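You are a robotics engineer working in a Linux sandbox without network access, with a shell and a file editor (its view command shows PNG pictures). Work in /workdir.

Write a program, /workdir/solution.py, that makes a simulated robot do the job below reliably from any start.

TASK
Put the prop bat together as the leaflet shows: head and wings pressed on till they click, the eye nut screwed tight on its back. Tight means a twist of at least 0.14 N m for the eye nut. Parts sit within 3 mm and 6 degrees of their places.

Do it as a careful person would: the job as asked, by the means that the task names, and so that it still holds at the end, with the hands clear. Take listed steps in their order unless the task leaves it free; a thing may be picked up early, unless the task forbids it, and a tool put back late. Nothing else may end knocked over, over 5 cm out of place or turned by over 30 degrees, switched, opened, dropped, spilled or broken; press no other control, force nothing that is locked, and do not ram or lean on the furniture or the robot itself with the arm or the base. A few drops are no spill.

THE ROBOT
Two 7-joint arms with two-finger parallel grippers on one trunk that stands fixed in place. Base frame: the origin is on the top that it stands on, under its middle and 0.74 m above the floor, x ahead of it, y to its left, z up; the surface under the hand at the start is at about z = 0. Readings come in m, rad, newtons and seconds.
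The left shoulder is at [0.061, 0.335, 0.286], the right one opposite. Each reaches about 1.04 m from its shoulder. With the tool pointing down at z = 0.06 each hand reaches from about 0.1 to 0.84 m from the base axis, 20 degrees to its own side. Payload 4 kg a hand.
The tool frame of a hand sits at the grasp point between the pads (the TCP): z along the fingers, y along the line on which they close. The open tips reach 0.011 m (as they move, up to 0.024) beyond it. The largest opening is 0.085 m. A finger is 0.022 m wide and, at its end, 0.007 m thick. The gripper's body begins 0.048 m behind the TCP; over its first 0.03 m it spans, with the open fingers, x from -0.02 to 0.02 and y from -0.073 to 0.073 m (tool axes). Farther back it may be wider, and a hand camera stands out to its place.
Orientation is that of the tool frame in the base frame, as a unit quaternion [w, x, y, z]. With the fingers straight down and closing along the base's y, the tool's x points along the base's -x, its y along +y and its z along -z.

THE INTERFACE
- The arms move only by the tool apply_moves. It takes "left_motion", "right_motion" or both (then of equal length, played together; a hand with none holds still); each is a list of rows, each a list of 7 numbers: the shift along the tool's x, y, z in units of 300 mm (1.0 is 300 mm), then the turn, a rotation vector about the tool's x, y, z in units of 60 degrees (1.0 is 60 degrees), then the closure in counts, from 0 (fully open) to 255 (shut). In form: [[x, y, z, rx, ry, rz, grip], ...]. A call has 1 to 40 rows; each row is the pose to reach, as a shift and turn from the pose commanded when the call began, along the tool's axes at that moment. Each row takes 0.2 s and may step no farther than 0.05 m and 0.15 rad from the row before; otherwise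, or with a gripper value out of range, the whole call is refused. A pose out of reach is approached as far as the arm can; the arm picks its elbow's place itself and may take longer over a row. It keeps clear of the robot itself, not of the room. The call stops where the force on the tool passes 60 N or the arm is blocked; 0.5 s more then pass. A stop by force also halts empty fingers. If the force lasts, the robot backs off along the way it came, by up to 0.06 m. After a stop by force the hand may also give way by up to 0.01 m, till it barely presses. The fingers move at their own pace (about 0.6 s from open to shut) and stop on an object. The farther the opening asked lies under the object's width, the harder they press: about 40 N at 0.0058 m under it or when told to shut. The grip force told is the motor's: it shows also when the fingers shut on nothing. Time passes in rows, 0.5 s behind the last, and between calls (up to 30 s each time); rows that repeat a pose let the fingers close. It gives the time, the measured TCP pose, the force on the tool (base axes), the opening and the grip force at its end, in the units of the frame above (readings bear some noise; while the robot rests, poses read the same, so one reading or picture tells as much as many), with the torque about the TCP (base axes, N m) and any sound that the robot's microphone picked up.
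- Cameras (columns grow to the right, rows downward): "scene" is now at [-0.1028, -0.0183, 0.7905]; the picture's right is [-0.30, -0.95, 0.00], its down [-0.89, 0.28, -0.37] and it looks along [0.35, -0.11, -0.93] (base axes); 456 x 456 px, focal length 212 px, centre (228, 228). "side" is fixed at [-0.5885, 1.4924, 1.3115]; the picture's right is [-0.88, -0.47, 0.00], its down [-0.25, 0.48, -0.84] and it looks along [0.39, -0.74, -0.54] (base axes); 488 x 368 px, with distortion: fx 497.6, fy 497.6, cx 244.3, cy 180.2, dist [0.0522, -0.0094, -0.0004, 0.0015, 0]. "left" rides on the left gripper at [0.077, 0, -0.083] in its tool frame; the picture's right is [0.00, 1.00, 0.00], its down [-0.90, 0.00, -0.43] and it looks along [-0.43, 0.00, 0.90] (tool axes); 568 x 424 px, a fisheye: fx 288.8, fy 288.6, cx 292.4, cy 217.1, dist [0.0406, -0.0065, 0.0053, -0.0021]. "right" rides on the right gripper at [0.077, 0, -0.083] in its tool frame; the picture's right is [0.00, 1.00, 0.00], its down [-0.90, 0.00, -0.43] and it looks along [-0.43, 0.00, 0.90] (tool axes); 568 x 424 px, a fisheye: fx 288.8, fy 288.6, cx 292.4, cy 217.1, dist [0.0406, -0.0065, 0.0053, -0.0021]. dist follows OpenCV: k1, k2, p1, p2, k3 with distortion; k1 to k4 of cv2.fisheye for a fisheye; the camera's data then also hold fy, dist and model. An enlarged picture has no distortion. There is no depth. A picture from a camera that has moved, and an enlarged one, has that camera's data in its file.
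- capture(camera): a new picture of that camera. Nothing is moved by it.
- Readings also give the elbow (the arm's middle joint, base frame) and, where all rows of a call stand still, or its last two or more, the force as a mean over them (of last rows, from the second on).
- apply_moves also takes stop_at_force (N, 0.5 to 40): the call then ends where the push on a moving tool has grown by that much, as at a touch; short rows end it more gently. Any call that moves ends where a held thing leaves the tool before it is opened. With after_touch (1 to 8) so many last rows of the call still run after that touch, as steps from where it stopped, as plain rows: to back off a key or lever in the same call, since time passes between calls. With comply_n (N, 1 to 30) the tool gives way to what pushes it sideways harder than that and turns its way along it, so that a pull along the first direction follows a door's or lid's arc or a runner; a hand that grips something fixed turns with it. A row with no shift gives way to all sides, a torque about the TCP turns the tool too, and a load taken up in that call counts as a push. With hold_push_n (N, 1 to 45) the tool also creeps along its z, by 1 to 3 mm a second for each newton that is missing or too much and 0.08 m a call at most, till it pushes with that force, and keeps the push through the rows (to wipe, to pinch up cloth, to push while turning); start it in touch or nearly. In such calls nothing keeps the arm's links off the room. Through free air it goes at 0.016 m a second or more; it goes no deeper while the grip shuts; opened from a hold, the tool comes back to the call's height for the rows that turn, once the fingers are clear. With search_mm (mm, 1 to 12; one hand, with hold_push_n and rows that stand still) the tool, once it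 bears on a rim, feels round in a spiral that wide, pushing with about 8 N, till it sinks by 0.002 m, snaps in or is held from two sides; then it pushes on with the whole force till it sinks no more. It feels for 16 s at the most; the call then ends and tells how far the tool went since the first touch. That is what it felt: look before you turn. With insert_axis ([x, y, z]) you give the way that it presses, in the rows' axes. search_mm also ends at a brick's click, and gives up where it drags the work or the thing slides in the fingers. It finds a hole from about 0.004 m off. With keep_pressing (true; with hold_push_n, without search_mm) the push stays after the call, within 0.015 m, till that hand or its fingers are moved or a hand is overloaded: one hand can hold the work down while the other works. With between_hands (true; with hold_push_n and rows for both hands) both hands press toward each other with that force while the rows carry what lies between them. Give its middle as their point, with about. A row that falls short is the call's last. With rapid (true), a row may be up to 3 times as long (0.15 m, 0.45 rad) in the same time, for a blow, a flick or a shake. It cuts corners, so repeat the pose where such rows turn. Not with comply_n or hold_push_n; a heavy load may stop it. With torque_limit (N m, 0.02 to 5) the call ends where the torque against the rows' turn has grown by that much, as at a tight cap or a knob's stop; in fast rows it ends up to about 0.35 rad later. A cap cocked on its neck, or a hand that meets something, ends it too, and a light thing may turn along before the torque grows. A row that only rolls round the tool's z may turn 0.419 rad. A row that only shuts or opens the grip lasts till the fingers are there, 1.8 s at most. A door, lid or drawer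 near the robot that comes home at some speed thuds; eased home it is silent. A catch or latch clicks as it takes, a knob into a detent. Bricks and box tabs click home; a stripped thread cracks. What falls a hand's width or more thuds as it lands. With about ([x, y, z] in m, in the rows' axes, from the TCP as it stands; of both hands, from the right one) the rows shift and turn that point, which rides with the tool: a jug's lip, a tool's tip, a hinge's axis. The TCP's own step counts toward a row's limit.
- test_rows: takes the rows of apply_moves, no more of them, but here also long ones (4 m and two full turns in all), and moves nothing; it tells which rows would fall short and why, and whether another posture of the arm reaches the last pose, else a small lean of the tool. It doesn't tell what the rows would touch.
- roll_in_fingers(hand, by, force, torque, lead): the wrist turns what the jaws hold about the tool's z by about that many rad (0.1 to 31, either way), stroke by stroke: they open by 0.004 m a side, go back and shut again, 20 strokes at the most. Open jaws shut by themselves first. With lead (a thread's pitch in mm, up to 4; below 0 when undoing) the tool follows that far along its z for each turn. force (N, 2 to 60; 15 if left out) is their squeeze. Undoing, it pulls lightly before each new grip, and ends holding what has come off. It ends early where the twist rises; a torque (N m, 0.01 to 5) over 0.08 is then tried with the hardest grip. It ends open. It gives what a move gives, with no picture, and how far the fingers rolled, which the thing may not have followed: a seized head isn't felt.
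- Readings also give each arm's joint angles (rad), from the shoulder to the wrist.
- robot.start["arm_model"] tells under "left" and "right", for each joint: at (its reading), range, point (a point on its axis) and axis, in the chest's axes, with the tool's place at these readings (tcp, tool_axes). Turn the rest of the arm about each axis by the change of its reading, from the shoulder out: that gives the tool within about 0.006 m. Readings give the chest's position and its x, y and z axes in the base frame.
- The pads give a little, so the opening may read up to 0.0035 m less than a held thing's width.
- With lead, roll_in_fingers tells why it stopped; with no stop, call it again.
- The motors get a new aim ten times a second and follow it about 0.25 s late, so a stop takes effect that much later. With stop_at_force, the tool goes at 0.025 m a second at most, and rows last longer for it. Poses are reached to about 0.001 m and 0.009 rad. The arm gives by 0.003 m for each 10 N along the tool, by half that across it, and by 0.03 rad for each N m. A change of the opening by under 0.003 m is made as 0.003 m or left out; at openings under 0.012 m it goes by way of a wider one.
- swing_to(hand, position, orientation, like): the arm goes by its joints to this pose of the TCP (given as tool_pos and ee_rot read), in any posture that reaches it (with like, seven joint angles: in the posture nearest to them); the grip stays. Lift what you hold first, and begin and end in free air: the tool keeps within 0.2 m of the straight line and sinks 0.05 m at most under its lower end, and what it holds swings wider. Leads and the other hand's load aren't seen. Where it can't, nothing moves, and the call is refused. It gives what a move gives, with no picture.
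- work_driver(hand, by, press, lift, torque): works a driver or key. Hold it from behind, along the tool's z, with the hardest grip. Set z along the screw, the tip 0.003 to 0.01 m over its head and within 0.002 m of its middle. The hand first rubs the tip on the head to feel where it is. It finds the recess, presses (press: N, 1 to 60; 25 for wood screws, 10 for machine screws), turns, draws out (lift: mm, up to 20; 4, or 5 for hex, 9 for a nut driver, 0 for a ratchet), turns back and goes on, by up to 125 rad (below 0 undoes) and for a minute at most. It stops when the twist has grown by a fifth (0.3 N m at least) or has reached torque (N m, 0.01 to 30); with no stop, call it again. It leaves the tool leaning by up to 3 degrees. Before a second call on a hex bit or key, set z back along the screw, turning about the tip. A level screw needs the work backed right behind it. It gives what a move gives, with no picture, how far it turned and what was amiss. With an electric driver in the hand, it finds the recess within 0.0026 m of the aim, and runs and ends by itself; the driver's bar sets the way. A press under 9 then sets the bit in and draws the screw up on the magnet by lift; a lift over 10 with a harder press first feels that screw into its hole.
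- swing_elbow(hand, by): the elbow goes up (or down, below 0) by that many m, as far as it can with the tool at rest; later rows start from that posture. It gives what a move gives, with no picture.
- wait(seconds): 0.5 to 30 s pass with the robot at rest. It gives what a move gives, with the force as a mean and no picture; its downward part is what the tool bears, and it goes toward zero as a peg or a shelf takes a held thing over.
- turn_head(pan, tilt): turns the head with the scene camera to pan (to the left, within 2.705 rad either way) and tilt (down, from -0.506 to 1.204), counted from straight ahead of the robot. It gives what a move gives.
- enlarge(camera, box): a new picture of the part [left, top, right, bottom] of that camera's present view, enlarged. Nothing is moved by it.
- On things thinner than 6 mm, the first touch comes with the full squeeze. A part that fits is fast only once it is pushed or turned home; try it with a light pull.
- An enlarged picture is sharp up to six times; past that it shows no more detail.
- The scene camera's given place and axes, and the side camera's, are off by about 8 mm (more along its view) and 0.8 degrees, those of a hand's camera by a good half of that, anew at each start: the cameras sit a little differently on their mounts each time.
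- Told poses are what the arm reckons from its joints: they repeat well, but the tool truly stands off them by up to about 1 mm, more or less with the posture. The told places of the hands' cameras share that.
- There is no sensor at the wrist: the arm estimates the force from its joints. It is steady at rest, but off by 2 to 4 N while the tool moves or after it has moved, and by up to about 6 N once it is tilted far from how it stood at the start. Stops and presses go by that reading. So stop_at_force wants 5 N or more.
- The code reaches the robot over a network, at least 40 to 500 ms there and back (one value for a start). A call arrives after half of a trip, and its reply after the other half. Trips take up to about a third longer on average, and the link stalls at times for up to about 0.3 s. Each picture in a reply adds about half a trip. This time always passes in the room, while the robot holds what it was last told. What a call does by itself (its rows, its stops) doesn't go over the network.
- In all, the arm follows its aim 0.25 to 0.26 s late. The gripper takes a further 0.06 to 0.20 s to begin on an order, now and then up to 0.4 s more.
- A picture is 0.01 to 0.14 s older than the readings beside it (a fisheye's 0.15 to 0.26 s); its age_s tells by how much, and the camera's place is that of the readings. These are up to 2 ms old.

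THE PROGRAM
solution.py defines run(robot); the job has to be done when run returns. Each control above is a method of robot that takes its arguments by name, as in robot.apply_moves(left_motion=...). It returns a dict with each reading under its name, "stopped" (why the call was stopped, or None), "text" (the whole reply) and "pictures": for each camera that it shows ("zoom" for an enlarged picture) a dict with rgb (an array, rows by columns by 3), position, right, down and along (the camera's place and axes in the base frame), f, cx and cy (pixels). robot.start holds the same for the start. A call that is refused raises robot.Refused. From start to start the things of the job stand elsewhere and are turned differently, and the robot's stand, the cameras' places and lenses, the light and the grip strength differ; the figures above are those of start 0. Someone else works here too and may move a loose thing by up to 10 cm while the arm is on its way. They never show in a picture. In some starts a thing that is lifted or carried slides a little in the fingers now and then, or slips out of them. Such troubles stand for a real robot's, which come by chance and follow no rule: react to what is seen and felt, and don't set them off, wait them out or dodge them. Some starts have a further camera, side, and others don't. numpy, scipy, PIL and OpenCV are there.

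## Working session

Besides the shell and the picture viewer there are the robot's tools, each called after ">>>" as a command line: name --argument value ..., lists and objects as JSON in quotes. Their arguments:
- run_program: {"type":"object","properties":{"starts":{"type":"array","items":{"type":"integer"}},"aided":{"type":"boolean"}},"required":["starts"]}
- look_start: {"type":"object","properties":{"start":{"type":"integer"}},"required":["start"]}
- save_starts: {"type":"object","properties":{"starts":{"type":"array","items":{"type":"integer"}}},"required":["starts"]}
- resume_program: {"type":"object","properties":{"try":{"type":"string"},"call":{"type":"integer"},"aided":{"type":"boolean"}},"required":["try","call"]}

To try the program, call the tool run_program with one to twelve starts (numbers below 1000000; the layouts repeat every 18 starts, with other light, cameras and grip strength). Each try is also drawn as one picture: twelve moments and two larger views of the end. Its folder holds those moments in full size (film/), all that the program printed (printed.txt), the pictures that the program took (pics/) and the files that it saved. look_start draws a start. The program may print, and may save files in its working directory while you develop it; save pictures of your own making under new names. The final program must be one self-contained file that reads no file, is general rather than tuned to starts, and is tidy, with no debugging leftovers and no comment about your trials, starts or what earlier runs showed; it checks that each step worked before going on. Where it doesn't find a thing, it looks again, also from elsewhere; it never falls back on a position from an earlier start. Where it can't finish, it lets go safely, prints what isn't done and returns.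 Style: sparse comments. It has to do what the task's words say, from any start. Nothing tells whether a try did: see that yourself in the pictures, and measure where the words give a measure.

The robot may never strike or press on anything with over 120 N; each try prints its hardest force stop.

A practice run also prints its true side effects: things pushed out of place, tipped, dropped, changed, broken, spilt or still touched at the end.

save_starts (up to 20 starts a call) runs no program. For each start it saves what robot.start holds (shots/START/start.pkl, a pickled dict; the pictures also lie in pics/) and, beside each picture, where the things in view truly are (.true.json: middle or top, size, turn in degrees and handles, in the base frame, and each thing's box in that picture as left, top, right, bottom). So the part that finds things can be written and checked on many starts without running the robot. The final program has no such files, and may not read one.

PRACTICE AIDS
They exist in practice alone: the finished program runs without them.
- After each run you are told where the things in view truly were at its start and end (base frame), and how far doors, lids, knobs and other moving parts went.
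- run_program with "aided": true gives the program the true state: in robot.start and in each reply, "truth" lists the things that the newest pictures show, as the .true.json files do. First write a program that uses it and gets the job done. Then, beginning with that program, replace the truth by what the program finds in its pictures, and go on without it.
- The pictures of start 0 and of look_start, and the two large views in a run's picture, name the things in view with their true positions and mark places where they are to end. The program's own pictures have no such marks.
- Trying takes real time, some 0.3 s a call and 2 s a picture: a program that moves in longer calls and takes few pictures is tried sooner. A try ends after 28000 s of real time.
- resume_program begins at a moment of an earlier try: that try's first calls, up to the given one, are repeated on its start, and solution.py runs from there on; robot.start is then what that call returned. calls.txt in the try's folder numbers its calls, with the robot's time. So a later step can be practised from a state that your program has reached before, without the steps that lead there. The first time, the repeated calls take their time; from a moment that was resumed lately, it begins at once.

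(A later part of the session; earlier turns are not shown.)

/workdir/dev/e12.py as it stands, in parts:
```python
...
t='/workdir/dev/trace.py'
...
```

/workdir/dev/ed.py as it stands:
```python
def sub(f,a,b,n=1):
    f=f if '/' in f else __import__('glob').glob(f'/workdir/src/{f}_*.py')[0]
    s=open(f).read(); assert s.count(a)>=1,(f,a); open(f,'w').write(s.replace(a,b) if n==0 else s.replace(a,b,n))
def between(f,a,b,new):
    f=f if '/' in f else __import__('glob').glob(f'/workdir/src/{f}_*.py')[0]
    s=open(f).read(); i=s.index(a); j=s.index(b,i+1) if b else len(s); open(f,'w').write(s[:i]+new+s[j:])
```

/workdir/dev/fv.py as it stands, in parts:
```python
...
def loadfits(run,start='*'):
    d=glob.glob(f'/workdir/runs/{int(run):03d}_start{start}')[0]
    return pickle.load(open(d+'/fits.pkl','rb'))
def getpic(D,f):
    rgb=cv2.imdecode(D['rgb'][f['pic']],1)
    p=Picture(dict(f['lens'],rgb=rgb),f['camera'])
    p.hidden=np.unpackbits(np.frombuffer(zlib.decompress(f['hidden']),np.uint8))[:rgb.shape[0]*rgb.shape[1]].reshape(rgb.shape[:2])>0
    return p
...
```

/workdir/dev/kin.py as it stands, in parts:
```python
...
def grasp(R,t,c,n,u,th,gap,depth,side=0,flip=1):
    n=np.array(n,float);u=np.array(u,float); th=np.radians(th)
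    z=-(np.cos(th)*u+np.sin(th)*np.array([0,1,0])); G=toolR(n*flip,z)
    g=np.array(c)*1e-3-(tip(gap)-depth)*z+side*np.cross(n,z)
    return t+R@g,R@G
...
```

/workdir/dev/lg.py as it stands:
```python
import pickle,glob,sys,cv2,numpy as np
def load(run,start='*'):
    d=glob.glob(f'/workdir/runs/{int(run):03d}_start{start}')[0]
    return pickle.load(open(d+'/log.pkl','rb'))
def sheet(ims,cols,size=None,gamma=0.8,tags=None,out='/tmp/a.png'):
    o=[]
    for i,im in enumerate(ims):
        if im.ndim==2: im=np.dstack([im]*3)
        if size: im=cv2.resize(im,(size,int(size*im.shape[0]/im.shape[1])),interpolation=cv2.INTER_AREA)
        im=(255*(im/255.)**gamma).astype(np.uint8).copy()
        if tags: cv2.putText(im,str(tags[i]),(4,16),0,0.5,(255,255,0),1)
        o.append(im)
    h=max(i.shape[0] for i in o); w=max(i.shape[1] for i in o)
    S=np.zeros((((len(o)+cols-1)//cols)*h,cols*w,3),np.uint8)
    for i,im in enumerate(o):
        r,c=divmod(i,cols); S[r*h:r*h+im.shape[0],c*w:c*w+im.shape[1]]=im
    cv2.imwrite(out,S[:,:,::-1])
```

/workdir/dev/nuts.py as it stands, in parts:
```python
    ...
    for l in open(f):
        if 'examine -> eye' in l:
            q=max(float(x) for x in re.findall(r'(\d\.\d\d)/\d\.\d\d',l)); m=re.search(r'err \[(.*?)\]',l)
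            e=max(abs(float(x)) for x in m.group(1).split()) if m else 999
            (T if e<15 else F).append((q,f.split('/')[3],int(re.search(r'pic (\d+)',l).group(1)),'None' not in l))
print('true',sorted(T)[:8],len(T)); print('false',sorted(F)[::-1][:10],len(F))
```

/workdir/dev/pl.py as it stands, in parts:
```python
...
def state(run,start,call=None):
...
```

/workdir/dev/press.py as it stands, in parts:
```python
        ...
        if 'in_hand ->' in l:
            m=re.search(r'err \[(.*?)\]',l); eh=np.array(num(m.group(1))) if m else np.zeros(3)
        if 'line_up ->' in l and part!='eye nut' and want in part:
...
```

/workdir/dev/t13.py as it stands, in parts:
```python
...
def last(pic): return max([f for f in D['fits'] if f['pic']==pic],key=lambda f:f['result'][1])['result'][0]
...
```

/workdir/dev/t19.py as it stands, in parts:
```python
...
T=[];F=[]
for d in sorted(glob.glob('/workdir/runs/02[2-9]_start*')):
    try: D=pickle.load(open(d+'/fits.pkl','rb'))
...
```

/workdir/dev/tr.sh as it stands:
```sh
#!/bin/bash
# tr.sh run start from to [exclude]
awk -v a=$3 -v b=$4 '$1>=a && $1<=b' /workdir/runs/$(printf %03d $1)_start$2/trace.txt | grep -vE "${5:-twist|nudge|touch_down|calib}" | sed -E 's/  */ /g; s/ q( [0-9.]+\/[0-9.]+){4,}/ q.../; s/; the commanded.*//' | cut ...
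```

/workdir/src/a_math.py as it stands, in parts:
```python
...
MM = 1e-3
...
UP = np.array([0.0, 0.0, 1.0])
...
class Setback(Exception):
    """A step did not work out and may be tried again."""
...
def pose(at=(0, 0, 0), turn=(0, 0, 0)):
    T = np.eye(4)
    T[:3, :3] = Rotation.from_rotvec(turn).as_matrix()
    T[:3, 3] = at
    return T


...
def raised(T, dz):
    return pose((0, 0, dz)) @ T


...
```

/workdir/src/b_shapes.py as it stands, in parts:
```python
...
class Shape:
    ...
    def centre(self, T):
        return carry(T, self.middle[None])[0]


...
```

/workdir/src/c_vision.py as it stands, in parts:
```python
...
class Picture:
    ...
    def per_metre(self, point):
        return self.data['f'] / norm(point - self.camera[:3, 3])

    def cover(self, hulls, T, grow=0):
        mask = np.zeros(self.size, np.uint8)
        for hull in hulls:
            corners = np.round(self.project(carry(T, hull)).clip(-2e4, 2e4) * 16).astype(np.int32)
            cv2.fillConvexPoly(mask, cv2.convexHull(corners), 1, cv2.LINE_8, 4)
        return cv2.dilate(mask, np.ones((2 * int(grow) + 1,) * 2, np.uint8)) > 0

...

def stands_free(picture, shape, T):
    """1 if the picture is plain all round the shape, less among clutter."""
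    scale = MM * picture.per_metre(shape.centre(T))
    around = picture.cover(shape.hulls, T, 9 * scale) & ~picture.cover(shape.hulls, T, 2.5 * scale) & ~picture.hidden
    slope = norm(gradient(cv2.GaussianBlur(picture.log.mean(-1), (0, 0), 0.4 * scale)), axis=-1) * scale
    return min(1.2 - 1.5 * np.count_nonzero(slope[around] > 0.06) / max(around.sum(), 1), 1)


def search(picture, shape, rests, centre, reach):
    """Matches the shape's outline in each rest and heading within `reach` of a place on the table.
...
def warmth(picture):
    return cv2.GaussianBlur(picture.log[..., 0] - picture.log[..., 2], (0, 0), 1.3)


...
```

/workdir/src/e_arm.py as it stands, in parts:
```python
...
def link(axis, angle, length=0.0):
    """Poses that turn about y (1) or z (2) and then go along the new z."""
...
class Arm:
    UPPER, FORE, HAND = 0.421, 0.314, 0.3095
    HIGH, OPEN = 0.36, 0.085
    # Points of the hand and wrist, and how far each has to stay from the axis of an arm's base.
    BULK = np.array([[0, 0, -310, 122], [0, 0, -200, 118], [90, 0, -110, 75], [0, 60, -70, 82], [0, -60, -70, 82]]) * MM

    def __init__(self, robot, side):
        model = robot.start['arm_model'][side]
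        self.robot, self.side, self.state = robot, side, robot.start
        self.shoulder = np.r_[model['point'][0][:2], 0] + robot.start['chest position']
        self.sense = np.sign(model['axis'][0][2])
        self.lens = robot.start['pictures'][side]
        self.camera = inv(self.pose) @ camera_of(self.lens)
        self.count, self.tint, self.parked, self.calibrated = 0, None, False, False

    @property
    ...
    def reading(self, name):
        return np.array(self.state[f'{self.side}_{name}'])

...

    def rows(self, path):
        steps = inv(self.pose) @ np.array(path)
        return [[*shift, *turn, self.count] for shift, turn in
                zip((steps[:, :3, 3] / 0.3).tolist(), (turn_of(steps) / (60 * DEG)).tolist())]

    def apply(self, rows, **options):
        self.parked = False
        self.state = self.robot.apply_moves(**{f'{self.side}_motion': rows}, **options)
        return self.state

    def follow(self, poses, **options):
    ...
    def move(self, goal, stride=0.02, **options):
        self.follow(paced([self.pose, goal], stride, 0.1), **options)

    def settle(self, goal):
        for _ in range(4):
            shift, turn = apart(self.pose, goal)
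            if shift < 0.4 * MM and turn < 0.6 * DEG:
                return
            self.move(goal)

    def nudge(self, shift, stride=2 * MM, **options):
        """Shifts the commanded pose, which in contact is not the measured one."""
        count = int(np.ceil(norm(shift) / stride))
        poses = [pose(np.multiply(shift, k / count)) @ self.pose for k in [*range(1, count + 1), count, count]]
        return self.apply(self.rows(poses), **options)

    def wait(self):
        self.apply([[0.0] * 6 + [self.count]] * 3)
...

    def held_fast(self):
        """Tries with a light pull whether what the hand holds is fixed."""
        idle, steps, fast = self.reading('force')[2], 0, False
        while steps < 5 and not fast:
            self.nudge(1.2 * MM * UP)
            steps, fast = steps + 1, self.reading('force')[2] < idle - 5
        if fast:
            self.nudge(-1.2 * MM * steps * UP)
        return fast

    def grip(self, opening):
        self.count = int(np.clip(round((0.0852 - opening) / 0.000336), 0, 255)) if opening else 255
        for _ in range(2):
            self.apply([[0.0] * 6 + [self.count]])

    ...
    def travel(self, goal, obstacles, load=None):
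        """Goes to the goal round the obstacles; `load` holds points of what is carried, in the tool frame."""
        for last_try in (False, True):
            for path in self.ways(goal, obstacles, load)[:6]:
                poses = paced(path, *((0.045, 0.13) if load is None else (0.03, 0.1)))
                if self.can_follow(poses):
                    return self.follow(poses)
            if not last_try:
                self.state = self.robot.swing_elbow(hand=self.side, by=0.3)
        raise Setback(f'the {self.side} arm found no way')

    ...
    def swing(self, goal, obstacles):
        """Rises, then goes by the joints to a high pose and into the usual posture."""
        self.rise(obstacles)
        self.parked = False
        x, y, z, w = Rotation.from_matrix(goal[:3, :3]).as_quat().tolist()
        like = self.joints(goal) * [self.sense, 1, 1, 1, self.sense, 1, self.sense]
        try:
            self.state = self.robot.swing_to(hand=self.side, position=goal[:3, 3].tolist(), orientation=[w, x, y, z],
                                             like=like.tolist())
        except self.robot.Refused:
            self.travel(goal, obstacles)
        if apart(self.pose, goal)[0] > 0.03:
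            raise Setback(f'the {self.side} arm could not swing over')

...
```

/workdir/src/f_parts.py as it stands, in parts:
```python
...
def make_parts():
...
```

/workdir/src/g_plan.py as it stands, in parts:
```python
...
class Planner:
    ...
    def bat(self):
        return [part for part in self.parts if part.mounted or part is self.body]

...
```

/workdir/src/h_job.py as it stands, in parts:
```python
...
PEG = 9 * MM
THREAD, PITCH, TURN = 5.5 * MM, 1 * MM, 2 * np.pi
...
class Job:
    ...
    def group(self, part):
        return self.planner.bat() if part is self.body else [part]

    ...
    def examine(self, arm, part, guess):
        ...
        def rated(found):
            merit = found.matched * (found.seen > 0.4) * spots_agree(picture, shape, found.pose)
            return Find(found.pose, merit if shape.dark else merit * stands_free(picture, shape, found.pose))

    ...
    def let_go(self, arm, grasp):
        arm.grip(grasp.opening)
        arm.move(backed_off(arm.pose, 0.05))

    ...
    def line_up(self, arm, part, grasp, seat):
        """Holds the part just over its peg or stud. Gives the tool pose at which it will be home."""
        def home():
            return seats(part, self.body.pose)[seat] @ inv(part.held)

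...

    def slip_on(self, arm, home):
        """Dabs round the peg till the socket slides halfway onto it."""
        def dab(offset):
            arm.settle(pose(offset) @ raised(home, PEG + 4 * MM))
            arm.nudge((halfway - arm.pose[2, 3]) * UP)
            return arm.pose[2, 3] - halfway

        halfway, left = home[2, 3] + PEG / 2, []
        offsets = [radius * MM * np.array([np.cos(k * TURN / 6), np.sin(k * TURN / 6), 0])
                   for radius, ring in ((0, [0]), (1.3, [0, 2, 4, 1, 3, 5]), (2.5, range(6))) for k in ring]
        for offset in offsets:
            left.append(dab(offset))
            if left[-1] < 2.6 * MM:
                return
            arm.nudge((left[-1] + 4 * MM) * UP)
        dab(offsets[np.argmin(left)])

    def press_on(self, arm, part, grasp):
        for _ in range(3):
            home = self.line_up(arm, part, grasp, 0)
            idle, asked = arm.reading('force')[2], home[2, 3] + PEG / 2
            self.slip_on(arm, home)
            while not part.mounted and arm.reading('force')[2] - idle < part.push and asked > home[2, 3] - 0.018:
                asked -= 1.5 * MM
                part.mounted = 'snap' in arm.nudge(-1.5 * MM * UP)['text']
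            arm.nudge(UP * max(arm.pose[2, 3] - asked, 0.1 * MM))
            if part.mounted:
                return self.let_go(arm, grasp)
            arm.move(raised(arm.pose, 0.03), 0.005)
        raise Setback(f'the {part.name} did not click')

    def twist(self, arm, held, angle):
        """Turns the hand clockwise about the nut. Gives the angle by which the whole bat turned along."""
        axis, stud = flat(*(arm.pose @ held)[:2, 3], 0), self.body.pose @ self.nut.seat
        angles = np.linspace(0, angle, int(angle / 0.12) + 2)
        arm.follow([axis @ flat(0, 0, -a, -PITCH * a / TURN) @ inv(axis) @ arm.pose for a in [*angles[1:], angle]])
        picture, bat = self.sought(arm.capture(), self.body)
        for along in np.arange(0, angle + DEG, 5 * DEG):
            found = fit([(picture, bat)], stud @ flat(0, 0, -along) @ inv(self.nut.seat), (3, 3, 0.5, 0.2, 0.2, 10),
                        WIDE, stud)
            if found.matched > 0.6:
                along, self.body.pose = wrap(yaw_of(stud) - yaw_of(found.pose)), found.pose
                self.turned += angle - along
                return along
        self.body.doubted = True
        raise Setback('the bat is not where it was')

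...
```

```bash
cd /workdir && for a in "5 196 230" "6 101 116" "8 115 150" "16 155 185" "16 385 420"; do set -- $a; echo "== $1"; dev/tr.sh 28 $1 $2 $3 'twist|nudge|calib'; done; awk '$1>=101 && $1<=116' runs/028_start6/moves.txt
```

```text
== 5
 200 examine -> left wing 0.98 [ 191.4 -115.8 0.7] y106 t0 pic 30 q 0.98/1.00 err [-1.4 0.4 0.8] yaw -1.9 tilt 0.4/0
 213 SETBACK in take the left wing was not gripped well
 213 step left wing left g2 seat 0
 221 examine -> left wing 0.10 [ 216. -178.9 0.1] y71 t0 pic 31 q... err [-29.4 7.9 -0.2] yaw -38.1 tilt 0.0/0
 221 take -> None
 221 scan (1, -0.2)
 229 examine -> left wing 0.93 [ 240.1 -147.1 0.3] y109 t0 pic 33 q 0.93/1.00 err [-2.5 -1.9 -0.1] yaw 0.1 tilt 0.1/0
 229 step left wing left g2 seat 0
== 6
 101 examine -> right wing 0.90 [ 216.8 -393.6 0.9] y-157 t0 pic 31 q 0.90/1.00 err [-2.1 -0.5 0.8] yaw 1.0 tilt 0.3/0
 116 SETBACK in take the right wing was not gripped well
 116 step right wing right g14 > [ 270. -740. 0.] y30 t0
== 8
 121 examine -> right wing 0.97 [331.8 -27.7 -0. ] y-131 t0 pic 24 q... err [-0.5 -1.1 -0.3] yaw 0.3 tilt 0.0/0
 132 SETBACK in take the right wing was not gripped well
 132 step right wing right g2 > [350. -20. 0.] y120 t0
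 140 examine -> right wing 0.08 [322.6 -73.2 0. ] y-168 t0 pic 25 q... err [-25.2 19.8 -0.3] yaw -33.2 tilt 0.0/0
 140 take -> None
 140 scan (0, 0.05)
 148 examine -> right wing 0.81 [379.5 -77.1 -0.1] y-135 t0 pic 27 q... err [-1.6 0.7 -0.5] yaw 0.2 tilt 0.1/0
 148 step right wing right g2 > [390. -60. 0.] y150 t0
== 16
 156 examine -> right wing 0.96 [138.4 254.8 0.7] y-8 t0 pic 34 q 0.96/1.00 err [ 0.1 -0.5 0.2] yaw 0.9 tilt 0.2/0
 171 SETBACK in take the right wing was not gripped well
 171 step right wing left g4 > [230. 180. 0.] y30 t0
 179 examine -> right wing 0.08 [212. 174.2 0. ] y-80 t0 pic 35 q... err [17.7 38.2 -0.3] yaw -70.8 tilt 0.0/0
 179 take -> None
 179 scan (0, 0.3)
== 16
 386 examine -> right wing 0.95 [234.3 54. 0.3] y-110 t0 pic 51 q 0.95/0.40 err [-0.8 -1.1 0.2] yaw 0.9 tilt 0.2/0
 401 SETBACK in take the right wing was not gripped well
 401 step right wing right g10 > [310. 60. 0.] y150 t0
 410 examine -> right wing 0.89 [232. 56.3 0.4] y-109 t0 pic 52 q 0.89/0.92 err [-0.7 -0.3 0.4] yaw 0.4 tilt 0.3/0
102 apply r 1 p [ 218.9 -398.3   90.7] F [ 0.4 -1.3 -0.8] T [ 2.  -0.8 -1.2] gap 32.0 q [-0.7  0.4  0.   2.4 -0.3  0.7 -0.2]
103 apply r 1 p [ 218.9 -398.3   90.7] F [ 0.4 -1.2 -0.8] T [ 1.9 -0.9 -1.1] gap 32.0 q [-0.7  0.4  0.   2.4 -0.3  0.7 -0.2]
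105 apply r 2 p [ 219.2 -398.5   70.1] F [-1.7 -1.9  0.2] T [ 1.8 -3.5  0.2] gap 32.0 q [-0.7  0.5  0.   2.4 -0.3  0.6 -0.2]
106 apply r 5 p [ 219.1 -397.9   35. ] F [-2.1 -0.5  0.9] T [ 1.6 -3.9 -0.2] gap 32.0 q [-0.7  0.6 -0.   2.4 -0.3  0.5 -0.1]
107 apply r 2 p [ 219.4 -398.1   35.1] F [-0.9 -1.7  0.5] T [ 3.1 -2.2 -0.1] gap 32.0 q [-0.7  0.6 -0.   2.4 -0.3  0.5 -0.1]
108 apply r 2 p [ 218.7 -398.8   36.2] F [-1.8 -0.4  0.6] T [ 1.8 -2.6 -0.5] gap 32.0 q [-0.7  0.6 -0.   2.4 -0.3  0.5 -0.1]
109 apply r 2 p [ 218.2 -398.8   35. ] F [-1.8 -0.7  0.8] T [ 1.3 -2.5 -1. ] gap 32.0 q [-0.7  0.6 -0.   2.4 -0.3  0.5 -0.1]
110 apply r 2 p [ 219.8 -399.1   34.9] F [-1.7  0.1 -0.3] T [ 0.3 -2.1  0. ] gap 32.0 q [-0.7  0.6 -0.   2.4 -0.3  0.5 -0.1]
111 apply r 2 p [ 219.4 -397.6   30.7] F [-2.1  0.1  0.2] T [ 0.5 -2.2 -0.4] gap 32.0 q [-0.7  0.6 -0.   2.4 -0.3  0.5 -0.1]
112 apply r 1 p [ 219.4 -397.7   30.7] F [-2.1  0.   0.2] T [ 0.6 -2.1 -0.4] gap 0.0 q [-0.7  0.6 -0.   2.4 -0.3  0.5 -0.1]
113 apply r 1 p [ 219.4 -397.7   30.7] F [-2.   0.1  0.2] T [ 0.5 -2.1 -0.4] gap 0.0 q [-0.7  0.6 -0.   2.4 -0.3  0.5 -0.1]
114 apply r 1 p [ 219.4 -397.7   30.7] F [-2.1  0.1  0.2] T [ 0.5 -2.2 -0.5] gap 32.0 q [-0.7  0.6 -0.   2.4 -0.3  0.5 -0.1]
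115 apply r 1 p [ 219.4 -397.7   30.7] F [-2.   0.1  0.2] T [ 0.5 -2.1 -0.5] gap 32.0 q [-0.7  0.6 -0.   2.4 -0.3  0.5 -0.1]
116 apply r 4 p [ 219.2 -397.3   80.7] F [-1.9 -1.6 -1.6] T [ 1.5 -2.5 -2.2] gap 32.0 q [-0.7  0.4  0.   2.4 -0.3  0.7 -0.2]
```

```bash
cd /workdir && awk '$1>=386 && $1<=402' runs/028_start16/moves.txt; dev/tr.sh 28 16 360 470 'twist|nudge|calib'; cd dev; python fv.py 28 16 51,52
```

```text
387 apply l 1 p [232.2  49.1  94.9] F [ 0.6 -0.8 -0.1] T [ 0.6  0.6 -0.5] gap 32.9 q [ 1.2  0.6 -0.1  1.9  0.4  1.   0.4]
388 apply l 1 p [232.2  49.1  94.9] F [ 0.6 -0.7 -0.1] T [ 0.5  0.6 -0.4] gap 32.9 q [ 1.2  0.6 -0.1  1.9  0.4  1.   0.4]
390 apply l 3 p [233.2  50.4  75.2] F [ 2.2 -0.7 -0.4] T [1.1 3.1 1.3] gap 32.9 q [ 1.2  0.6 -0.1  2.   0.4  0.9  0.4]
391 apply l 5 p [233.2  50.   40.5] F [ 1.6 -0.6 -0.5] T [1.2 1.1 1.7] gap 32.9 q [ 1.2  0.7 -0.1  2.   0.4  0.8  0.3]
392 apply l 2 p [233.3  49.9  40.5] F [ 1.   0.8 -0.5] T [-1.3  1.4  0.4] gap 32.9 q [ 1.2  0.7 -0.1  2.   0.4  0.8  0.3]
393 apply l 2 p [233.   50.7  40. ] F [2.2 0.3 1.1] T [1.  1.2 1.6] gap 32.9 q [ 1.2  0.7 -0.1  2.   0.4  0.8  0.3]
394 apply l 2 p [233.   50.   40.6] F [ 1.7 -0.9  0. ] T [1.1 2.2 1. ] gap 32.9 q [ 1.2  0.7 -0.1  2.   0.4  0.8  0.3]
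395 apply l 2 p [233.5  50.5  40. ] F [ 1.7 -0.5  1.1] T [1. 1. 1.] gap 32.9 q [ 1.2  0.7 -0.1  2.   0.4  0.8  0.3]
396 apply l 2 p [234.2  50.5  37.8] F [5.1 1.1 6.6] T [-0.9  0.8  2.5] gap 33.1 q [ 1.2  0.7 -0.1  2.   0.4  0.8  0.3]
397 apply l 1 p [233.9  50.7  37.5] F [5.4 0.5 8.1] T [-0.7  3.2  3.3] gap 32.0 q [ 1.2  0.7 -0.1  2.   0.4  0.8  0.3]
398 apply l 1 p [233.8  50.7  37.6] F [6.  0.4 6.1] T [-0.9  1.8  4.5] gap 32.0 q [ 1.2  0.7 -0.1  2.   0.4  0.8  0.3]
399 apply l 1 p [233.6  50.5  37.1] F [ 0.9 -0.6 -0.7] T [1.2 1.7 1.3] gap 32.4 q [ 1.2  0.7 -0.1  2.   0.4  0.8  0.3]
400 apply l 1 p [233.6  50.5  37.3] F [ 1.1 -0.6 -0.9] T [1.4 1.8 1.4] gap 32.4 q [ 1.2  0.7 -0.1  2.   0.4  0.8  0.3]
401 apply l 4 p [232.3  50.2  85.6] F [ 0.2  1.1 -1.8] T [-1.9  1.4 -1. ] gap 32.4 q [ 1.2  0.6 -0.1  2.   0.4  0.9  0.4]
 365 take -> z 29.4 F [ 0.5 -1. -0.5] gap 16.1 g 36 off [ 0.4 0. -0.4] [-0.1 0.1 -0.4] q3 0.0
 368 EVENT apply_moves stopped in row 19 (right hand): the held thing left the tool
 368 SETBACK in follow the right arm was held up
 372 scan (1, 0.05)
 379 examine -> right wing 0.93 [234. 53.9 0.1] y-110 t0 pic 50 q 0.93/0.87 err [-1. -0.8 0. ] yaw 0.5 tilt 0.2/0
 379 step right wing left g17 > [310. 60. 0.] y30 t0
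 386 examine -> right wing 0.95 [234.3 54. 0.3] y-110 t0 pic 51 q 0.95/0.40 err [-0.8 -1.1 0.2] yaw 0.9 tilt 0.2/0
 401 SETBACK in take the right wing was not gripped well
 401 step right wing right g10 > [310. 60. 0.] y150 t0
 410 examine -> right wing 0.89 [232. 56.3 0.4] y-109 t0 pic 52 q 0.89/0.92 err [-0.7 -0.3 0.4] yaw 0.4 tilt 0.3/0
 422 take -> z 34.0 F [ 0.5 -0.9 -1.9] gap 16.1 g 37 off [-0. -0. -0.1] [-0. -0. 0.4] q3 -0.0
 427 in_hand -> pic 53 q 0.92/0.80 moved [-0.1 -0. -0.1] [ 0. -0.1 -0.4] err [-0.9 0.4 0.8] yaw 0.3 tilt 0.3/0 gap 16.1
 432 step right wing right g0 seat 0
 440 examine -> right wing 0.93 [310.2 60.5 0.5] y151 t0 pic 54 q... err [-0.9 0.8 -0. ] yaw 0.7 tilt 0.2/0
 452 take -> z 30.6 F [ 3.5 -0.9 -0.7] gap 16.1 g 36 off [0.3 0. 0.4] [-0.3 0.2 0.2] q3 -0.0
 456 in_hand -> pic 55 q 0.97/0.82 moved [-0.2 -0. 0.5] [-0.1 1. -0.2] err [-0.7 -0.8 0.2] yaw 0.7 tilt 0.9/0 gap 16.1
 463 line_up -> pic 56 q 0.97/0.41 1.00/0.38 body err [0.3 0.1 0.2] yaw -0.1 tilt 0.4/0 off [ 0.6 0.3 13.1] home z 88.8 z 101.9 F [-0.5 -2.2 0. ] gap 16.1 g 37
 468 slip_on -> off [-0. -0.2 4.2]
```

View /tmp/a.png

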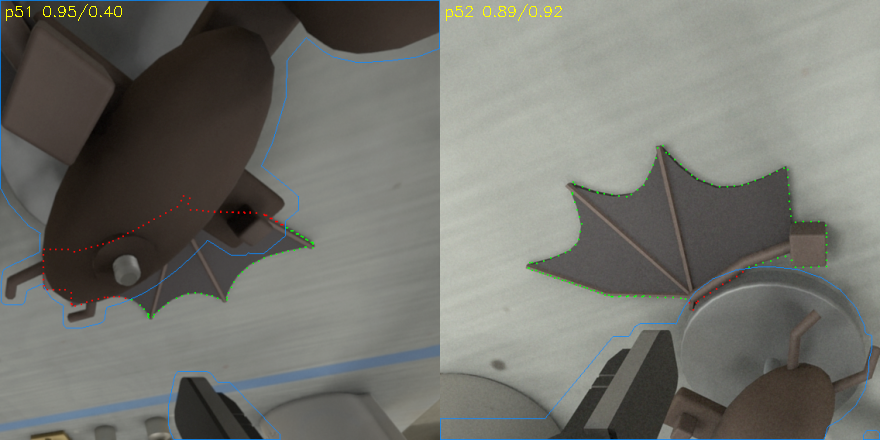

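```bash
cd /workdir/dev && cat > comp.py <<'EOF'
# predicted lateral/vertical force ratio for a vertical command in rigid contact
from ns import *
import re,pickle,zlib
np.set_printoptions(precision=2,suppress=True,linewidth=220)
num=lambda s:[float(x) for x in re.findall(r'-?\d+\.?\d*',s)]
def chain(arm,q):
    q=np.array(q)*[arm.sense,1,arm.sense,1,arm.sense,1,arm.sense]
    T=pose(arm.shoulder); ax=[]
    for k,(a,s,l) in enumerate([(2,1,0),(1,1,arm.UPPER),(2,-1,0),(1,1,arm.FORE),(2,-1,0),(1,1,arm.HAND),(2,-1,0)]):
        ax.append((T[:3,a].copy(),T[:3,3].copy())); T=T@link(a,s*q[k],l)
    return ax,T
rows=[]
for run in (25,28):
  for d in sorted(glob.glob(f'/workdir/runs/{run:03d}_start*')):
    S=pickle.load(open(d+'/snaps.pkl','rb')); s=pickle.loads(zlib.decompress(list(S.values())[0]))
    arms=[Arm.__new__(Arm) for _ in range(2)]
    for a,v in zip(arms,s['arms']): a.__dict__.update(v)
    L=open(d+'/trace.txt').read().split('\n'); M={int(l.split()[0]):l for l in open(d+'/moves.txt')}
    for i,l in enumerate(L):
        m=re.search(r'step (.*) (left|right) g(\d+)',l)
        if m: part=m.group(1); who=m.group(2)
        if 'line_up ->' in l and 'wing' in part:
            calls=[]
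            for j in range(i+1,len(L)):
                if 'snap' in L[j]: break
                if 'slip_on' in L[j]: calls=calls[-1:]; continue
                if 'nudge' not in L[j]: break
                if num(L[j].split('->')[1])[2]<0: calls.append(int(L[j].split()[0]))
            g=lambda n,k,c=3:np.array(num(M[n].split(f' {k} ')[1])[:c])
            calls=[n for n in calls if g(n,'F')[2]>3]
            if len(calls)<4: continue
            a,b=calls[0],calls[-1]; arm=arms[who=='right']
            ax,T=chain(arm,g(a,'q',7))
            J=np.array([np.r_[np.cross(u,T[:3,3]-p),u] for u,p in ax]).T
            d_=(g(b,'p')-g(a,'p'))*MM+[0,0,1.5*MM*(len(calls)-1)]
            rows.append((J,d_,np.r_[g(b,'F')-g(a,'F'),(g(b,'T')-g(a,'T'))/10],norm(T[:3,3]/MM-g(a,'p'))))
print(len(rows),'fk err',np.median([r[3] for r in rows]))
A=np.vstack([J[:3]*(J.T@F) for J,d,F,_ in rows]); y=np.concatenate([d for J,d,F,_ in rows])
from scipy.optimize import nnls
c=nnls(A,y)[0]; print('k',1/c, 'rms',np.std(A@c-y)/MM)
A2=np.c_[A[:,:4].sum(1),A[:,4:].sum(1)]; c2=nnls(A2,y)[0]; print('k',1/c2,'rms',np.std(A2@c2-y)/MM)
for J,d,F,_ in rows[:26]:
    cc=np.r_[[c2[0]]*4,[c2[1]]*3]; col=J@(cc*J[2]); print(d/MM,F,J[:3]@(cc*(J.T@F))/MM,'col',col/col[2])
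EOF
python comp.py
```

```text
32 fk err 27.94520281577374
k [   inf 413.83 442.85    inf    inf 207.77    inf] rms 1.3733760687364143
k [517.72 188.59] rms 1.7824276100991667
[-0.2  0.2  3. ] [-3.   -0.3   5.6   0.13 -0.27 -0.07] [-2.51 -1.13  2.51] col [-0.05 -0.23  1.   -1.37  0.21 -0.01]
[ 0.  -0.2  4.8] [-0.7   0.7  10.9   0.01  0.19 -0.06] [ 1.83 -2.41  3.16] col [ 0.73 -0.78  1.   -1.71 -2.98 -0.58]
[-0.3 -0.8  4.8] [-2.2  -1.7  13.8   0.3  -0.21  0.07] [ 0.91 -1.59  2.71] col [ 0.77 -0.24  1.   -1.16 -1.15 -0.45]
[0.1 0.  4.3] [-2.3   0.7  10.7  -0.02  0.01  0.03] [-0.08 -1.11  1.99] col [ 0.98 -0.73  1.   -2.73 -2.62  0.19]
[ 0.4 -0.2  9.4] [-3.2   3.6  17.    0.12  0.05  0.06] [ 1.43 -0.82  8.34] col [ 0.46 -0.44  1.   -1.81 -1.32 -0.02]
[0.2 0.1 4.5] [-0.5   0.3   7.5  -0.16 -0.04  0.  ] [1.25 2.19 3.41] col [ 0.52  0.6   1.    2.23 -1.5  -0.11]
[ 0.1 -0.2  4.3] [ 0.5   2.4  13.2  -0.01  0.01 -0.03] [ 1.73 -1.38  1.97] col [ 0.93 -1.32  1.   -4.17 -2.44  0.07]
[0.1 0.1 7.7] [-0.3  -3.3  14.1  -0.08 -0.1   0.02] [1.05 1.27 6.16] col [ 0.12  0.66  1.    2.12 -0.89  0.01]
[ 0.5 -0.3  9.4] [-1.4   4.6  14.6   0.21  0.04  0.  ] [-0.21  2.08  9.21] col [ 0.12 -0.21  1.   -0.94 -0.53  0.1 ]
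[ 0.2 -0.2 10. ] [-1.    6.3  19.8   0.11  0.08  0.01] [ 2.76 -1.05  9.59] col [ 0.29 -0.67  1.   -2.21 -1.01 -0.01]
[ 1.8 -3.8 16.8] [-1.9   2.7  33.9   0.13 -0.17 -0.07] [ 1.79 -6.46 10.16] col [ 0.31 -0.89  1.   -2.75 -1.33 -0.02]
[ 2.  -4.9 15.5] [ 0.9   3.5  32.4  -0.2  -0.17 -0.11] [  4.97 -12.19  13.9 ] col [ 0.25 -1.04  1.   -3.22 -0.91 -0.3 ]
[-0.4  1.5  1.5] [-2.6  -0.3   3.6   0.26 -0.03  0.09] [-1.54  0.47  0.55] col [ 0.57  0.15  1.    0.63 -0.62  0.3 ]
[-0.1  0.4  5.6] [ 0.5   0.1  13.9  -0.12  0.04  0.01] [ 1.27 -0.25  3.13] col [ 0.3  -0.    1.   -0.01 -1.92  0.03]
[ 0.3 -0.7  8.2] [-1.    5.7  18.1   0.19  0.17  0.02] [-0.59 -0.25  7.63] col [ 0.07 -0.68  1.   -2.3  -0.51  0.03]
[ 0.5 -0.3 10.2] [-2.2   4.3  15.7   0.14  0.09  0.  ] [ 1.64 -0.84 10.12] col [ 0.31 -0.46  1.   -1.6  -1.14  0.02]
[ 0.1 -0.5 13. ] [-4.1   5.7  19.9   0.21  0.15  0.04] [-0.79 -3.45 15.03] col [ 0.22 -0.47  1.   -1.75 -0.95  0.08]
[ 0.  -0.1  7.3] [-1.8   2.   17.6   0.09  0.09 -0.02] [-2.93  1.06  4.68] col [-0.14 -0.23  1.   -1.29  0.82  0.04]
[ 0.5 -0.8 13. ] [-3.    4.7  19.5   0.13  0.18 -0.02] [ 2.8  -1.7  13.44] col [ 0.36 -0.41  1.   -1.66 -1.15 -0.08]
[0.1 0.2 7. ] [-3.1  -2.3  18.   -0.06  0.12  0.01] [ 0.39 -0.59  3.82] col [ 0.89  0.51  1.    1.39 -2.88  0.06]
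[ 0.2 -0.2  8.6] [-2.    4.6  16.4   0.14  0.07 -0.02] [-0.1   0.66  5.3 ] col [ 0.31 -0.71  1.   -2.32 -1.12 -0.02]
[-0.1  0.3  4. ] [-1.1  -2.   10.6  -0.05 -0.04 -0.02] [ 0.31 -0.    1.29] col [ 0.88  1.3   1.    3.84 -2.77  0.06]
[ 0.1 -0.3  5.7] [ 0.3   1.2  10.3   0.08 -0.04  0.  ] [ 1.29 -1.49  2.87] col [ 0.29 -0.96  1.   -2.71 -1.51 -0.09]
[-0.4  0.4  7.1] [ 1.   -2.   13.2  -0.03  0.25  0.05] [1.8  2.93 4.53] col [ 0.22  0.99  1.    3.04 -1.11  0.06]
[ 0.  -0.2  9.9] [-1.    3.9  17.3   0.19  0.09 -0.02] [ 0.11 -1.78  7.88] col [ 0.14 -0.67  1.   -2.24 -0.73  0.03]
[ 0.3 -0.3  6.6] [-0.7   1.7  12.9  -0.02 -0.03  0.01] [-0.08 -2.58  4.54] col [ 0.15 -0.87  1.   -2.8  -0.19  0.07]/workdir/dev/comp.py:40: RuntimeWarning: divide by zero encountered in divide
  c=nnls(A,y)[0]; print('k',1/c, 'rms',np.std(A@c-y)/MM)
```

```bash
cd /workdir/dev && cat >> comp.py <<'EOF'
print()
def design(J,F,useT):
    W=F.copy()
    if not useT: W[3:]=0
    a=J[:3]*(J.T@W)
    return np.c_[a[:,:4].sum(1),a[:,4:].sum(1),[0,0,F[2]],[F[0],F[1],0]]
for useT in (0,1):
    A=np.vstack([design(J,F,useT) for J,d,F,_ in rows]); c=nnls(A,y)[0]; print(useT,c*1e3,'rms',np.std(A@c-y)/MM, (A@c-y).reshape(-1,3).std(0)/MM)
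    # inverse: predict force from d with rigid translation
    err=[]
    for J,d,F,_ in rows:
        cc=np.r_[[c[0]]*4,[c[1]]*3]; C=J[:3]*cc@J[:3].T+np.diag([c[3],c[3],c[2]])+1e-6*np.eye(3); P=np.linalg.solve(C,d); err.append(np.r_[P,F[:3],C[:2,2]/C[2,2]])
    err=np.array(err); print(err[::2]); print(np.corrcoef(err[:,:2].ravel(),err[:,3:5].ravel())[0,1],np.polyfit(err[:,:2].ravel(),err[:,3:5].ravel(),1))
EOF
python comp.py 2>/dev/null | tail -38
```

```text
[ 0.3 -0.3  6.6] [-0.7   1.7  12.9  -0.02 -0.03  0.01] [-0.08 -2.58  4.54] col [ 0.15 -0.87  1.   -2.8  -0.19  0.07]

0 [0.8  0.7  0.34 0.16] rms 0.6108057728246197 [0.53 0.57 0.71]
[[-1.3   1.46  6.3  -3.   -0.3   5.6   0.09 -0.1 ]
 [-2.65 -0.57 11.8  -2.2  -1.7  13.8   0.15 -0.12]
 [-3.8   4.09 17.42 -3.2   3.6  17.    0.2  -0.19]
 [-1.11  1.65 10.9   0.5   2.4  13.2   0.16 -0.23]
 [-0.48  4.01 16.32 -1.4   4.6  14.6   0.06 -0.18]
 [ 0.57  1.35 35.66 -1.9   2.7  33.9   0.09 -0.26]
 [-1.32  2.79  3.34 -2.6  -0.3   3.6   0.1   0.13]
 [-0.13  3.9  15.48 -1.    5.7  18.1   0.03 -0.28]
 [-3.97  7.53 20.05 -4.1   5.7  19.9   0.12 -0.24]
 [-4.64  5.37 20.9  -3.    4.7  19.5   0.17 -0.2 ]
 [-1.79  4.53 17.95 -2.    4.6  16.4   0.11 -0.26]
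 [-0.88  2.67 12.92  0.3   1.2  10.3   0.08 -0.27]
 [-1.49  6.17 19.16 -1.    3.9  17.3   0.06 -0.28]
 [-0.13  5.02 17.54 -0.4   3.5  16.5  -0.   -0.26]
 [-3.07 -0.52 13.44 -3.2  -0.7  15.5   0.3   0.04]
 [-0.93  3.94 18.83 -1.6   4.   19.4   0.07 -0.26]]
0.9033352008662973 [0.8  0.04]
1 [0.82 0.72 0.34 0.15] rms 0.5951705965568993 [0.51 0.53 0.71]
[[-1.33  1.5   6.28 -3.   -0.3   5.6   0.1  -0.1 ]
 [-2.73 -0.55 11.81 -2.2  -1.7  13.8   0.15 -0.12]
 [-3.93  4.23 17.35 -3.2   3.6  17.    0.2  -0.19]
 [-1.15  1.71 10.92  0.5   2.4  13.2   0.16 -0.24]
 [-0.53  4.16 16.21 -1.4   4.6  14.6   0.06 -0.19]
 [ 0.49  1.59 35.57 -1.9   2.7  33.9   0.09 -0.27]
 [-1.35  2.79  3.33 -2.6  -0.3   3.6   0.1   0.13]
 [-0.15  4.04 15.42 -1.    5.7  18.1   0.04 -0.29]
 [-4.1   7.79 19.93 -4.1   5.7  19.9   0.12 -0.24]
 [-4.81  5.58 20.77 -3.    4.7  19.5   0.17 -0.21]
 [-1.85  4.66 17.91 -2.    4.6  16.4   0.11 -0.27]
 [-0.92  2.76 12.92  0.3   1.2  10.3   0.08 -0.27]
 [-1.53  6.36 19.11 -1.    3.9  17.3   0.06 -0.28]
 [-0.14  5.19 17.5  -0.4   3.5  16.5  -0.   -0.27]
 [-3.17 -0.54 13.45 -3.2  -0.7  15.5   0.3   0.04]
 [-0.95  4.09 18.8  -1.6   4.   19.4   0.07 -0.27]]
0.9060856090547755 [0.77 0.04]
```

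```bash
cd /workdir/dev && cat > ring.py <<'EOF'
from fv import *
import re
parts={p.name:p for p in make_parts()}
T_=[];F_=[]
for d in sorted(glob.glob('/workdir/runs/02[2-9]_start*')):
    try: D=pickle.load(open(d+'/fits.pkl','rb')); s=pickle.loads(zlib.decompress(list(pickle.load(open(d+'/snaps.pkl','rb')).values())[0]))
    except Exception as e: continue
    for l in open(d+'/trace.txt'):
        if 'examine -> eye' in l:
            m=re.search(r'err \[(.*?)\]',l); e=max(abs(float(x)) for x in m.group(1).split()) if m else 999
            n=int(re.search(r'pic (\d+)',l).group(1)); c=[f for f in D['fits'] if f['pic']==n]
            f=max(c,key=lambda f:f['result'][1]*(f['result'][2]>0.4)); T=f['result'][0]
            if f['result'][1]<0.5: continue
            p=getpic(D,f); sh=parts['eye nut'].shape
            scale=MM*p.per_metre(sh.centre(T)); inside=p.cover(sh.hulls,T)&~p.hidden
            around=p.cover(sh.hulls,T,9*scale)&~p.cover(sh.hulls,T,2.5*scale)&~p.hidden
            w=warmth(p); light=p.log.mean(-1)
            tints=[a['tint'] for a in s['arms'] if a['tint'] is not None]
            share=max(np.mean(abs(w[around]-t)<0.04) for t in tints)
            (T_ if e<15 else F_).append((round(f['result'][1]*stands_free(p,sh,T),2),round(share,2),round(float(np.median(light[inside])-np.median(light[around])),2),round(float(np.percentile(light[inside],95)-np.median(light[around])),2),round(float(np.std(light[around])),2),d[-11:].replace('start',''),n))
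print(len(T_),len(F_))
A=np.array([t[:5] for t in T_]); print(np.percentile(A,[0,2,10,50,90,100],axis=0))
for k in range(3): print(sorted(T_,key=lambda t:t[k])[:5])
for f in sorted(F_)[::-1][:25]: print(f)
EOF
python ring.py | sed 's/np.float64//g'; cd ..; grep -B30 "left the tool" runs/0*/trace.txt | grep -E "step |left the tool" | awk '/step/{s=$0} /left the tool/{match(s,/step [a-z]+/); print substr(s,RSTART+5,RLENGTH-5)}' | sort | uniq -c
```

```text
127 11
[[ 0.34  0.96 -0.36  0.03  0.04]
 [ 0.61  0.98 -0.32  0.13  0.06]
 [ 0.69  0.99 -0.29  0.23  0.07]
 [ 0.83  1.   -0.17  0.41  0.13]
 [ 0.92  1.   -0.09  0.52  0.18]
 [ 0.95  1.    0.    0.65  0.24]]
[((0.34), (0.99), -0.2, 0.48, 0.21, '/022_5', 11), ((0.5), (1.0), -0.32, 0.41, 0.21, '028_15', 13), ((0.61), (1.0), -0.19, 0.38, 0.1, '/022_3', 10), ((0.61), (1.0), -0.18, 0.38, 0.1, '/024_3', 11), ((0.62), (1.0), -0.19, 0.4, 0.07, '024_10', 45)]
[((0.87), (0.96), -0.18, 0.46, 0.18, '028_17', 26), ((0.86), (0.97), -0.2, 0.45, 0.18, '025_17', 32), ((0.88), (0.98), -0.14, 0.51, 0.2, '/025_2', 38), ((0.87), (0.98), -0.16, 0.46, 0.2, '/028_2', 32), ((0.93), (0.99), -0.28, 0.45, 0.16, '/022_3', 24)]
[((0.68), (1.0), -0.36, 0.36, 0.12, '028_16', 12), ((0.86), (1.0), -0.33, 0.13, 0.08, '/022_7', 8), ((0.85), (1.0), -0.33, 0.13, 0.08, '/024_7', 8), ((0.5), (1.0), -0.32, 0.41, 0.21, '028_15', 13), ((0.92), (1.0), -0.31, 0.21, 0.07, '024_10', 55)]
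((0.84), (0.17), -1.16, -0.97, 0.47, '/028_6', 16)
((0.59), (0.9), -0.21, 0.35, 0.15, '024_10', 53)
((0.59), (0.33), -0.38, -0.3, 0.3, '028_16', 13)
((0.56), (0.96), -0.19, 0.07, 0.08, '/028_6', 11)
((0.55), (0.14), -0.51, 0.09, 0.51, '/025_8', 9)
((0.54), (0.95), -0.22, 0.14, 0.11, '/028_6', 10)
((0.51), (0.32), -0.54, 0.02, 0.26, '/025_2', 9)
((0.5), (0.23), -1.22, -0.94, 0.47, '/023_1', 30)
((0.48), (0.22), -0.32, 0.31, 0.52, '/024_5', 8)
((0.48), (0.14), -0.28, 0.76, 0.51, '/025_6', 10)
((0.4), (0.33), -0.03, 0.35, 0.26, '/023_1', 36)
      1 body
     14 eye
      6 head
      4 left
      6 right
```

```bash
cd /workdir/dev && cp -r ../src /tmp/src_028 && cat > /tmp/e1.py <<'EOF'
from ed import *
sub('c','''def stands_free(picture, shape, T):
    """1 if the picture is plain all round the shape, less among clutter."""''','''def stands_free(picture, shape, T, tint):
    """1 if plain table shows all round the shape, less among clutter or on wood."""''')
sub('c','''    return min(1.2 - 1.5 * np.count_nonzero(slope[around] > 0.06) / max(around.sum(), 1), 1)''',
'''    edgy, warm = (np.count_nonzero(mask & around) / max(around.sum(), 1)
                  for mask in (slope > 0.06, warmth(picture) > tint + 0.04))
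    return min(1.2 - 1.5 * edgy, 1.25 - warm, 1)''')
sub('h','stands_free(picture, shape, found.pose))','stands_free(picture, shape, found.pose, arm.tint))')
# arm
sub('e','''        self.count, self.tint, self.parked, self.calibrated = 0, None, False, False
''','''        self.count, self.tint, self.parked, self.calibrated, self.clicked = 0, None, False, False, False
''')
sub('e','''    def apply(self, rows, **options):
        self.parked = False
        self.state = self.robot.apply_moves(**{f'{self.side}_motion': rows}, **options)
        return self.state
''','''    def act(self, control, **arguments):
        try:
            self.state = control(**arguments)
        except self.robot.Refused as refusal:
            raise Setback(f'the {self.side} arm refused: {refusal}') from None
        self.parked = False
        self.clicked |= 'snap' in self.state['text']
        return self.state

    def apply(self, rows, **options):
        return self.act(self.robot.apply_moves, **{f'{self.side}_motion': rows}, **options)
''')
sub('e',"self.state = self.robot.swing_elbow(hand=self.side, by=0.3)","self.act(self.robot.swing_elbow, hand=self.side, by=0.3)")
sub('e','''        self.parked = False
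        x, y, z, w = Rotation''','''        x, y, z, w = Rotation''')
sub('e','''            self.state = self.robot.swing_to(hand=self.side, position=goal[:3, 3].tolist(), orientation=[w, x, y, z],
                                             like=like.tolist())
        except self.robot.Refused:''','''            self.act(self.robot.swing_to, hand=self.side, position=goal[:3, 3].tolist(), orientation=[w, x, y, z],
                     like=like.tolist())
        except Setback:''')
sub('e','''    def rows(self, path):''','''    def give(self):
        """How far the springy joints let the tool stray sideways for each newton with which it presses down."""
        tool, along, elbow = self.pose[:3, 3], self.pose[:3, 2], self.reading('elbow')
        wrist = tool - self.HAND * along
        links, pivots = [UP, elbow - self.shoulder, wrist - elbow, along], [self.shoulder, elbow, wrist]
        levers = np.array([np.cross(axis / (norm(axis) + 1e-9), tool - pivot)
                           for a, b, pivot in zip(links, links[1:], pivots) for axis in (np.cross(a, b), b)])
        return self.YIELD * levers[:, 2] @ levers * [1, 1, 0]

    def rows(self, path):''')
sub('e','''    HIGH, OPEN = 0.36, 0.085
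''','''    HIGH, OPEN = 0.36, 0.085
    YIELD = 0.8e-3  # rad per N m at each joint
''')
sub('e','''    def held_fast(self):''','''    def press(self, aim, force, reach):
        """Presses down from the commanded position `aim` till something clicks, and eases off again.
        The aim leans against the arm's give, which would wedge what is pressed in."""
        origin, lowest = self.pose[:3, 3], aim[2] - reach
        while not self.clicked and self.reading('force')[2] < force and aim[2] > lowest:
            aside = origin - self.give() * (self.reading('force')[2] + 2)
            goal = np.r_[aside[:2], aim[2] - 1.5 * MM]
            self.nudge(goal - aim)
            aim = goal
        self.nudge(self.pose[:3, 3] - aim)

    def held_fast(self):''')
sub('e','''        count = int(np.ceil(norm(shift) / stride))
''','''        count = int(norm(shift) / stride) + 1
''')
sub('e',"def nudge(self, shift, stride=2 * MM, **options):","def nudge(self, shift):")
sub('e',"count = int(norm(shift) / stride) + 1","count = int(norm(shift) / (2.1 * MM)) + 1")
sub('e',"        return self.apply(self.rows(poses), **options)\n\n    def wait","        self.apply(self.rows(poses))\n\n    def wait")
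between('h','    def slip_on(','    def twist(','''    def slip_on(self, arm, home):
        """Dabs round the peg till the socket slides halfway onto it. Gives the position commanded last."""
        def dab(offset):
            arm.settle(pose(offset) @ raised(home, PEG + 4 * MM))
            aim = np.r_[arm.pose[:2, 3], home[2, 3] + PEG / 2]
            arm.nudge(aim - arm.pose[:3, 3])
            return aim

        offsets = [radius * MM * np.array([np.cos(k * TURN / 6), np.sin(k * TURN / 6), 0])
                   for radius, ring in ((0, [0]), (1.3, [0, 2, 4, 1, 3, 5]), (2.5, range(6))) for k in ring]
        left = []
        for offset in offsets:
            aim = dab(offset)
            left.append(arm.pose[2, 3] - aim[2])
            if left[-1] < 2.6 * MM:
                return aim
            arm.nudge((left[-1] + 4 * MM) * UP)
        return dab(offsets[np.argmin(left)])

    def press_on(self, arm, part, grasp):
        arm.clicked, wedged = False, False
        for _ in range(5):
            if wedged:
                arm.settle(raised(self.body.pose @ part.seat @ grasp.pose, 3 * MM))
                arm.grip(0)
                aim = arm.pose[:3, 3]
            else:
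                aim = self.slip_on(arm, self.line_up(arm, part, grasp, 0))
            arm.press(aim, part.push, 0.022)
            if arm.clicked:
                part.mounted = True
                return self.let_go(arm, grasp)
            wedged = arm.held_fast(12)
            if wedged:
                arm.grip(grasp.opening)
            else:
                arm.move(raised(arm.pose, 0.02), 0.005)
        raise Setback(f'the {part.name} did not click')

''')
between('e','    def held_fast(','    def grip(','''    def held_fast(self, most=5):
        """Tries with a light pull whether what the hand holds is fixed to the bat."""
        idle, steps, fast = self.reading('force')[2], 0, False
        while steps < most and not fast:
            self.nudge(1.2 * MM * UP)
            steps, fast = steps + 1, self.reading('force')[2] < idle - 5
        if fast:
            self.nudge(-1.2 * MM * steps * UP)
        return fast

''')
EOF
python /tmp/e1.py 2>&1 || PYTHONPATH=$PYTHONPATH:. python /tmp/e1.py; grep -n "held_fast" ../runs/02[58]*/trace.txt | head -3; dev=1; ./tr.sh 28 2 300 345 'twist|calib' | head -40
```

```text
Traceback (most recent call last):
  File "/tmp/e1.py", line 1, in <module>
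    from ed import *
ModuleNotFoundError: No module named 'ed'
../runs/025_start0/trace.txt:108: 339    held_fast -> True
../runs/025_start11/trace.txt:132: 452    held_fast -> True
../runs/025_start12/trace.txt:118: 402    held_fast -> True
 301 nudge -> [-0. -0. -9.2] z 92.8 F [-0.4 -1.4 0.3] gap 15.8 g 33
 301 slip_on -> off [-0.2 -0.2 4.1]
 302 nudge -> [-0. -0. -1.5] z 91.8 F [-0.4 -1.1 0.9] gap 15.8 g 32
 303 nudge -> [-0. -0. -1.5] z 90.0 F [ 0.1 -1.6 1.3] gap 15.8 g 33
 304 nudge -> [-0. -0. -1.5] z 89.9 F [-1.3 -3.1 2.8] gap 15.8 g 33
 305 nudge -> [-0. -0. -1.5] z 89.5 F [-0.5 -1.1 6.6] gap 15.8 g 33
 306 nudge -> [-0. -0. -1.5] z 89.3 F [-0.6 -0.3 9.4] gap 15.8 g 33
 307 nudge -> [-0. -0. -1.5] z 89.2 F [-0.7 -1.7 11.1] gap 15.8 g 33
 308 nudge -> [-0. -0. -1.5] z 89.0 F [-0.2 0.4 15.7] gap 15.8 g 33
 309 nudge -> [-0. -0. -1.5] z 88.8 F [-1.1 0. 17.5] gap 15.8 g 33
 310 nudge -> [-0. -0. -1.5] z 88.6 F [-1.2 0.6 19.5] gap 15.8 g 32
 311 EVENT apply_moves None ['heard: snap'] [15.8, 42.5]
 311 nudge -> [-0. -0. -1.5] z 88.0 F [-1.9 1.5 23.2] gap 15.8 g 33
 312 nudge -> [0. 0. 9.8] z 88.0 F [-1.7 -3.4 2.4] gap 15.8 g 33
 315 step right wing left g0 seat 0
 323 examine -> right wing 0.99 [ 267.6 -131.8 0.8] y164 t0 pic 42 q 0.99/1.00 err [-1.1 0.2 0.3] yaw 0.3 tilt 0.2/0
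 334 take -> z 31.1 F [-1. 0.8 0.2] gap 15.8 g 33 off [-0.1 -0. 0.6] [-0. -0.1 0.2] q3 0.0
 340 in_hand -> pic 43 q 0.94/0.63 moved [-0.3 0. 1. ] [-0.2 0.9 0. ] err [-0.5 -0.4 0.2] yaw 0.1 tilt 1.2/0 gap 15.8
 344 line_up -> pic 44 q 0.88/0.42 0.92/0.54 body err [0.5 0.1 0.2] yaw -0.4 tilt 0.4/0 off [ 0.3 0. 12.8] home z 89.4 z 102.2 F [-0.2 0.3 1. ] gap 15.8 g 33
 345 nudge -> [-0. -0. -8.3] z 94.3 F [0.1 0.1 0.7] gap 15.8 g 33
 345 slip_on -> off [ 0.2 -0.5 4.9]
```

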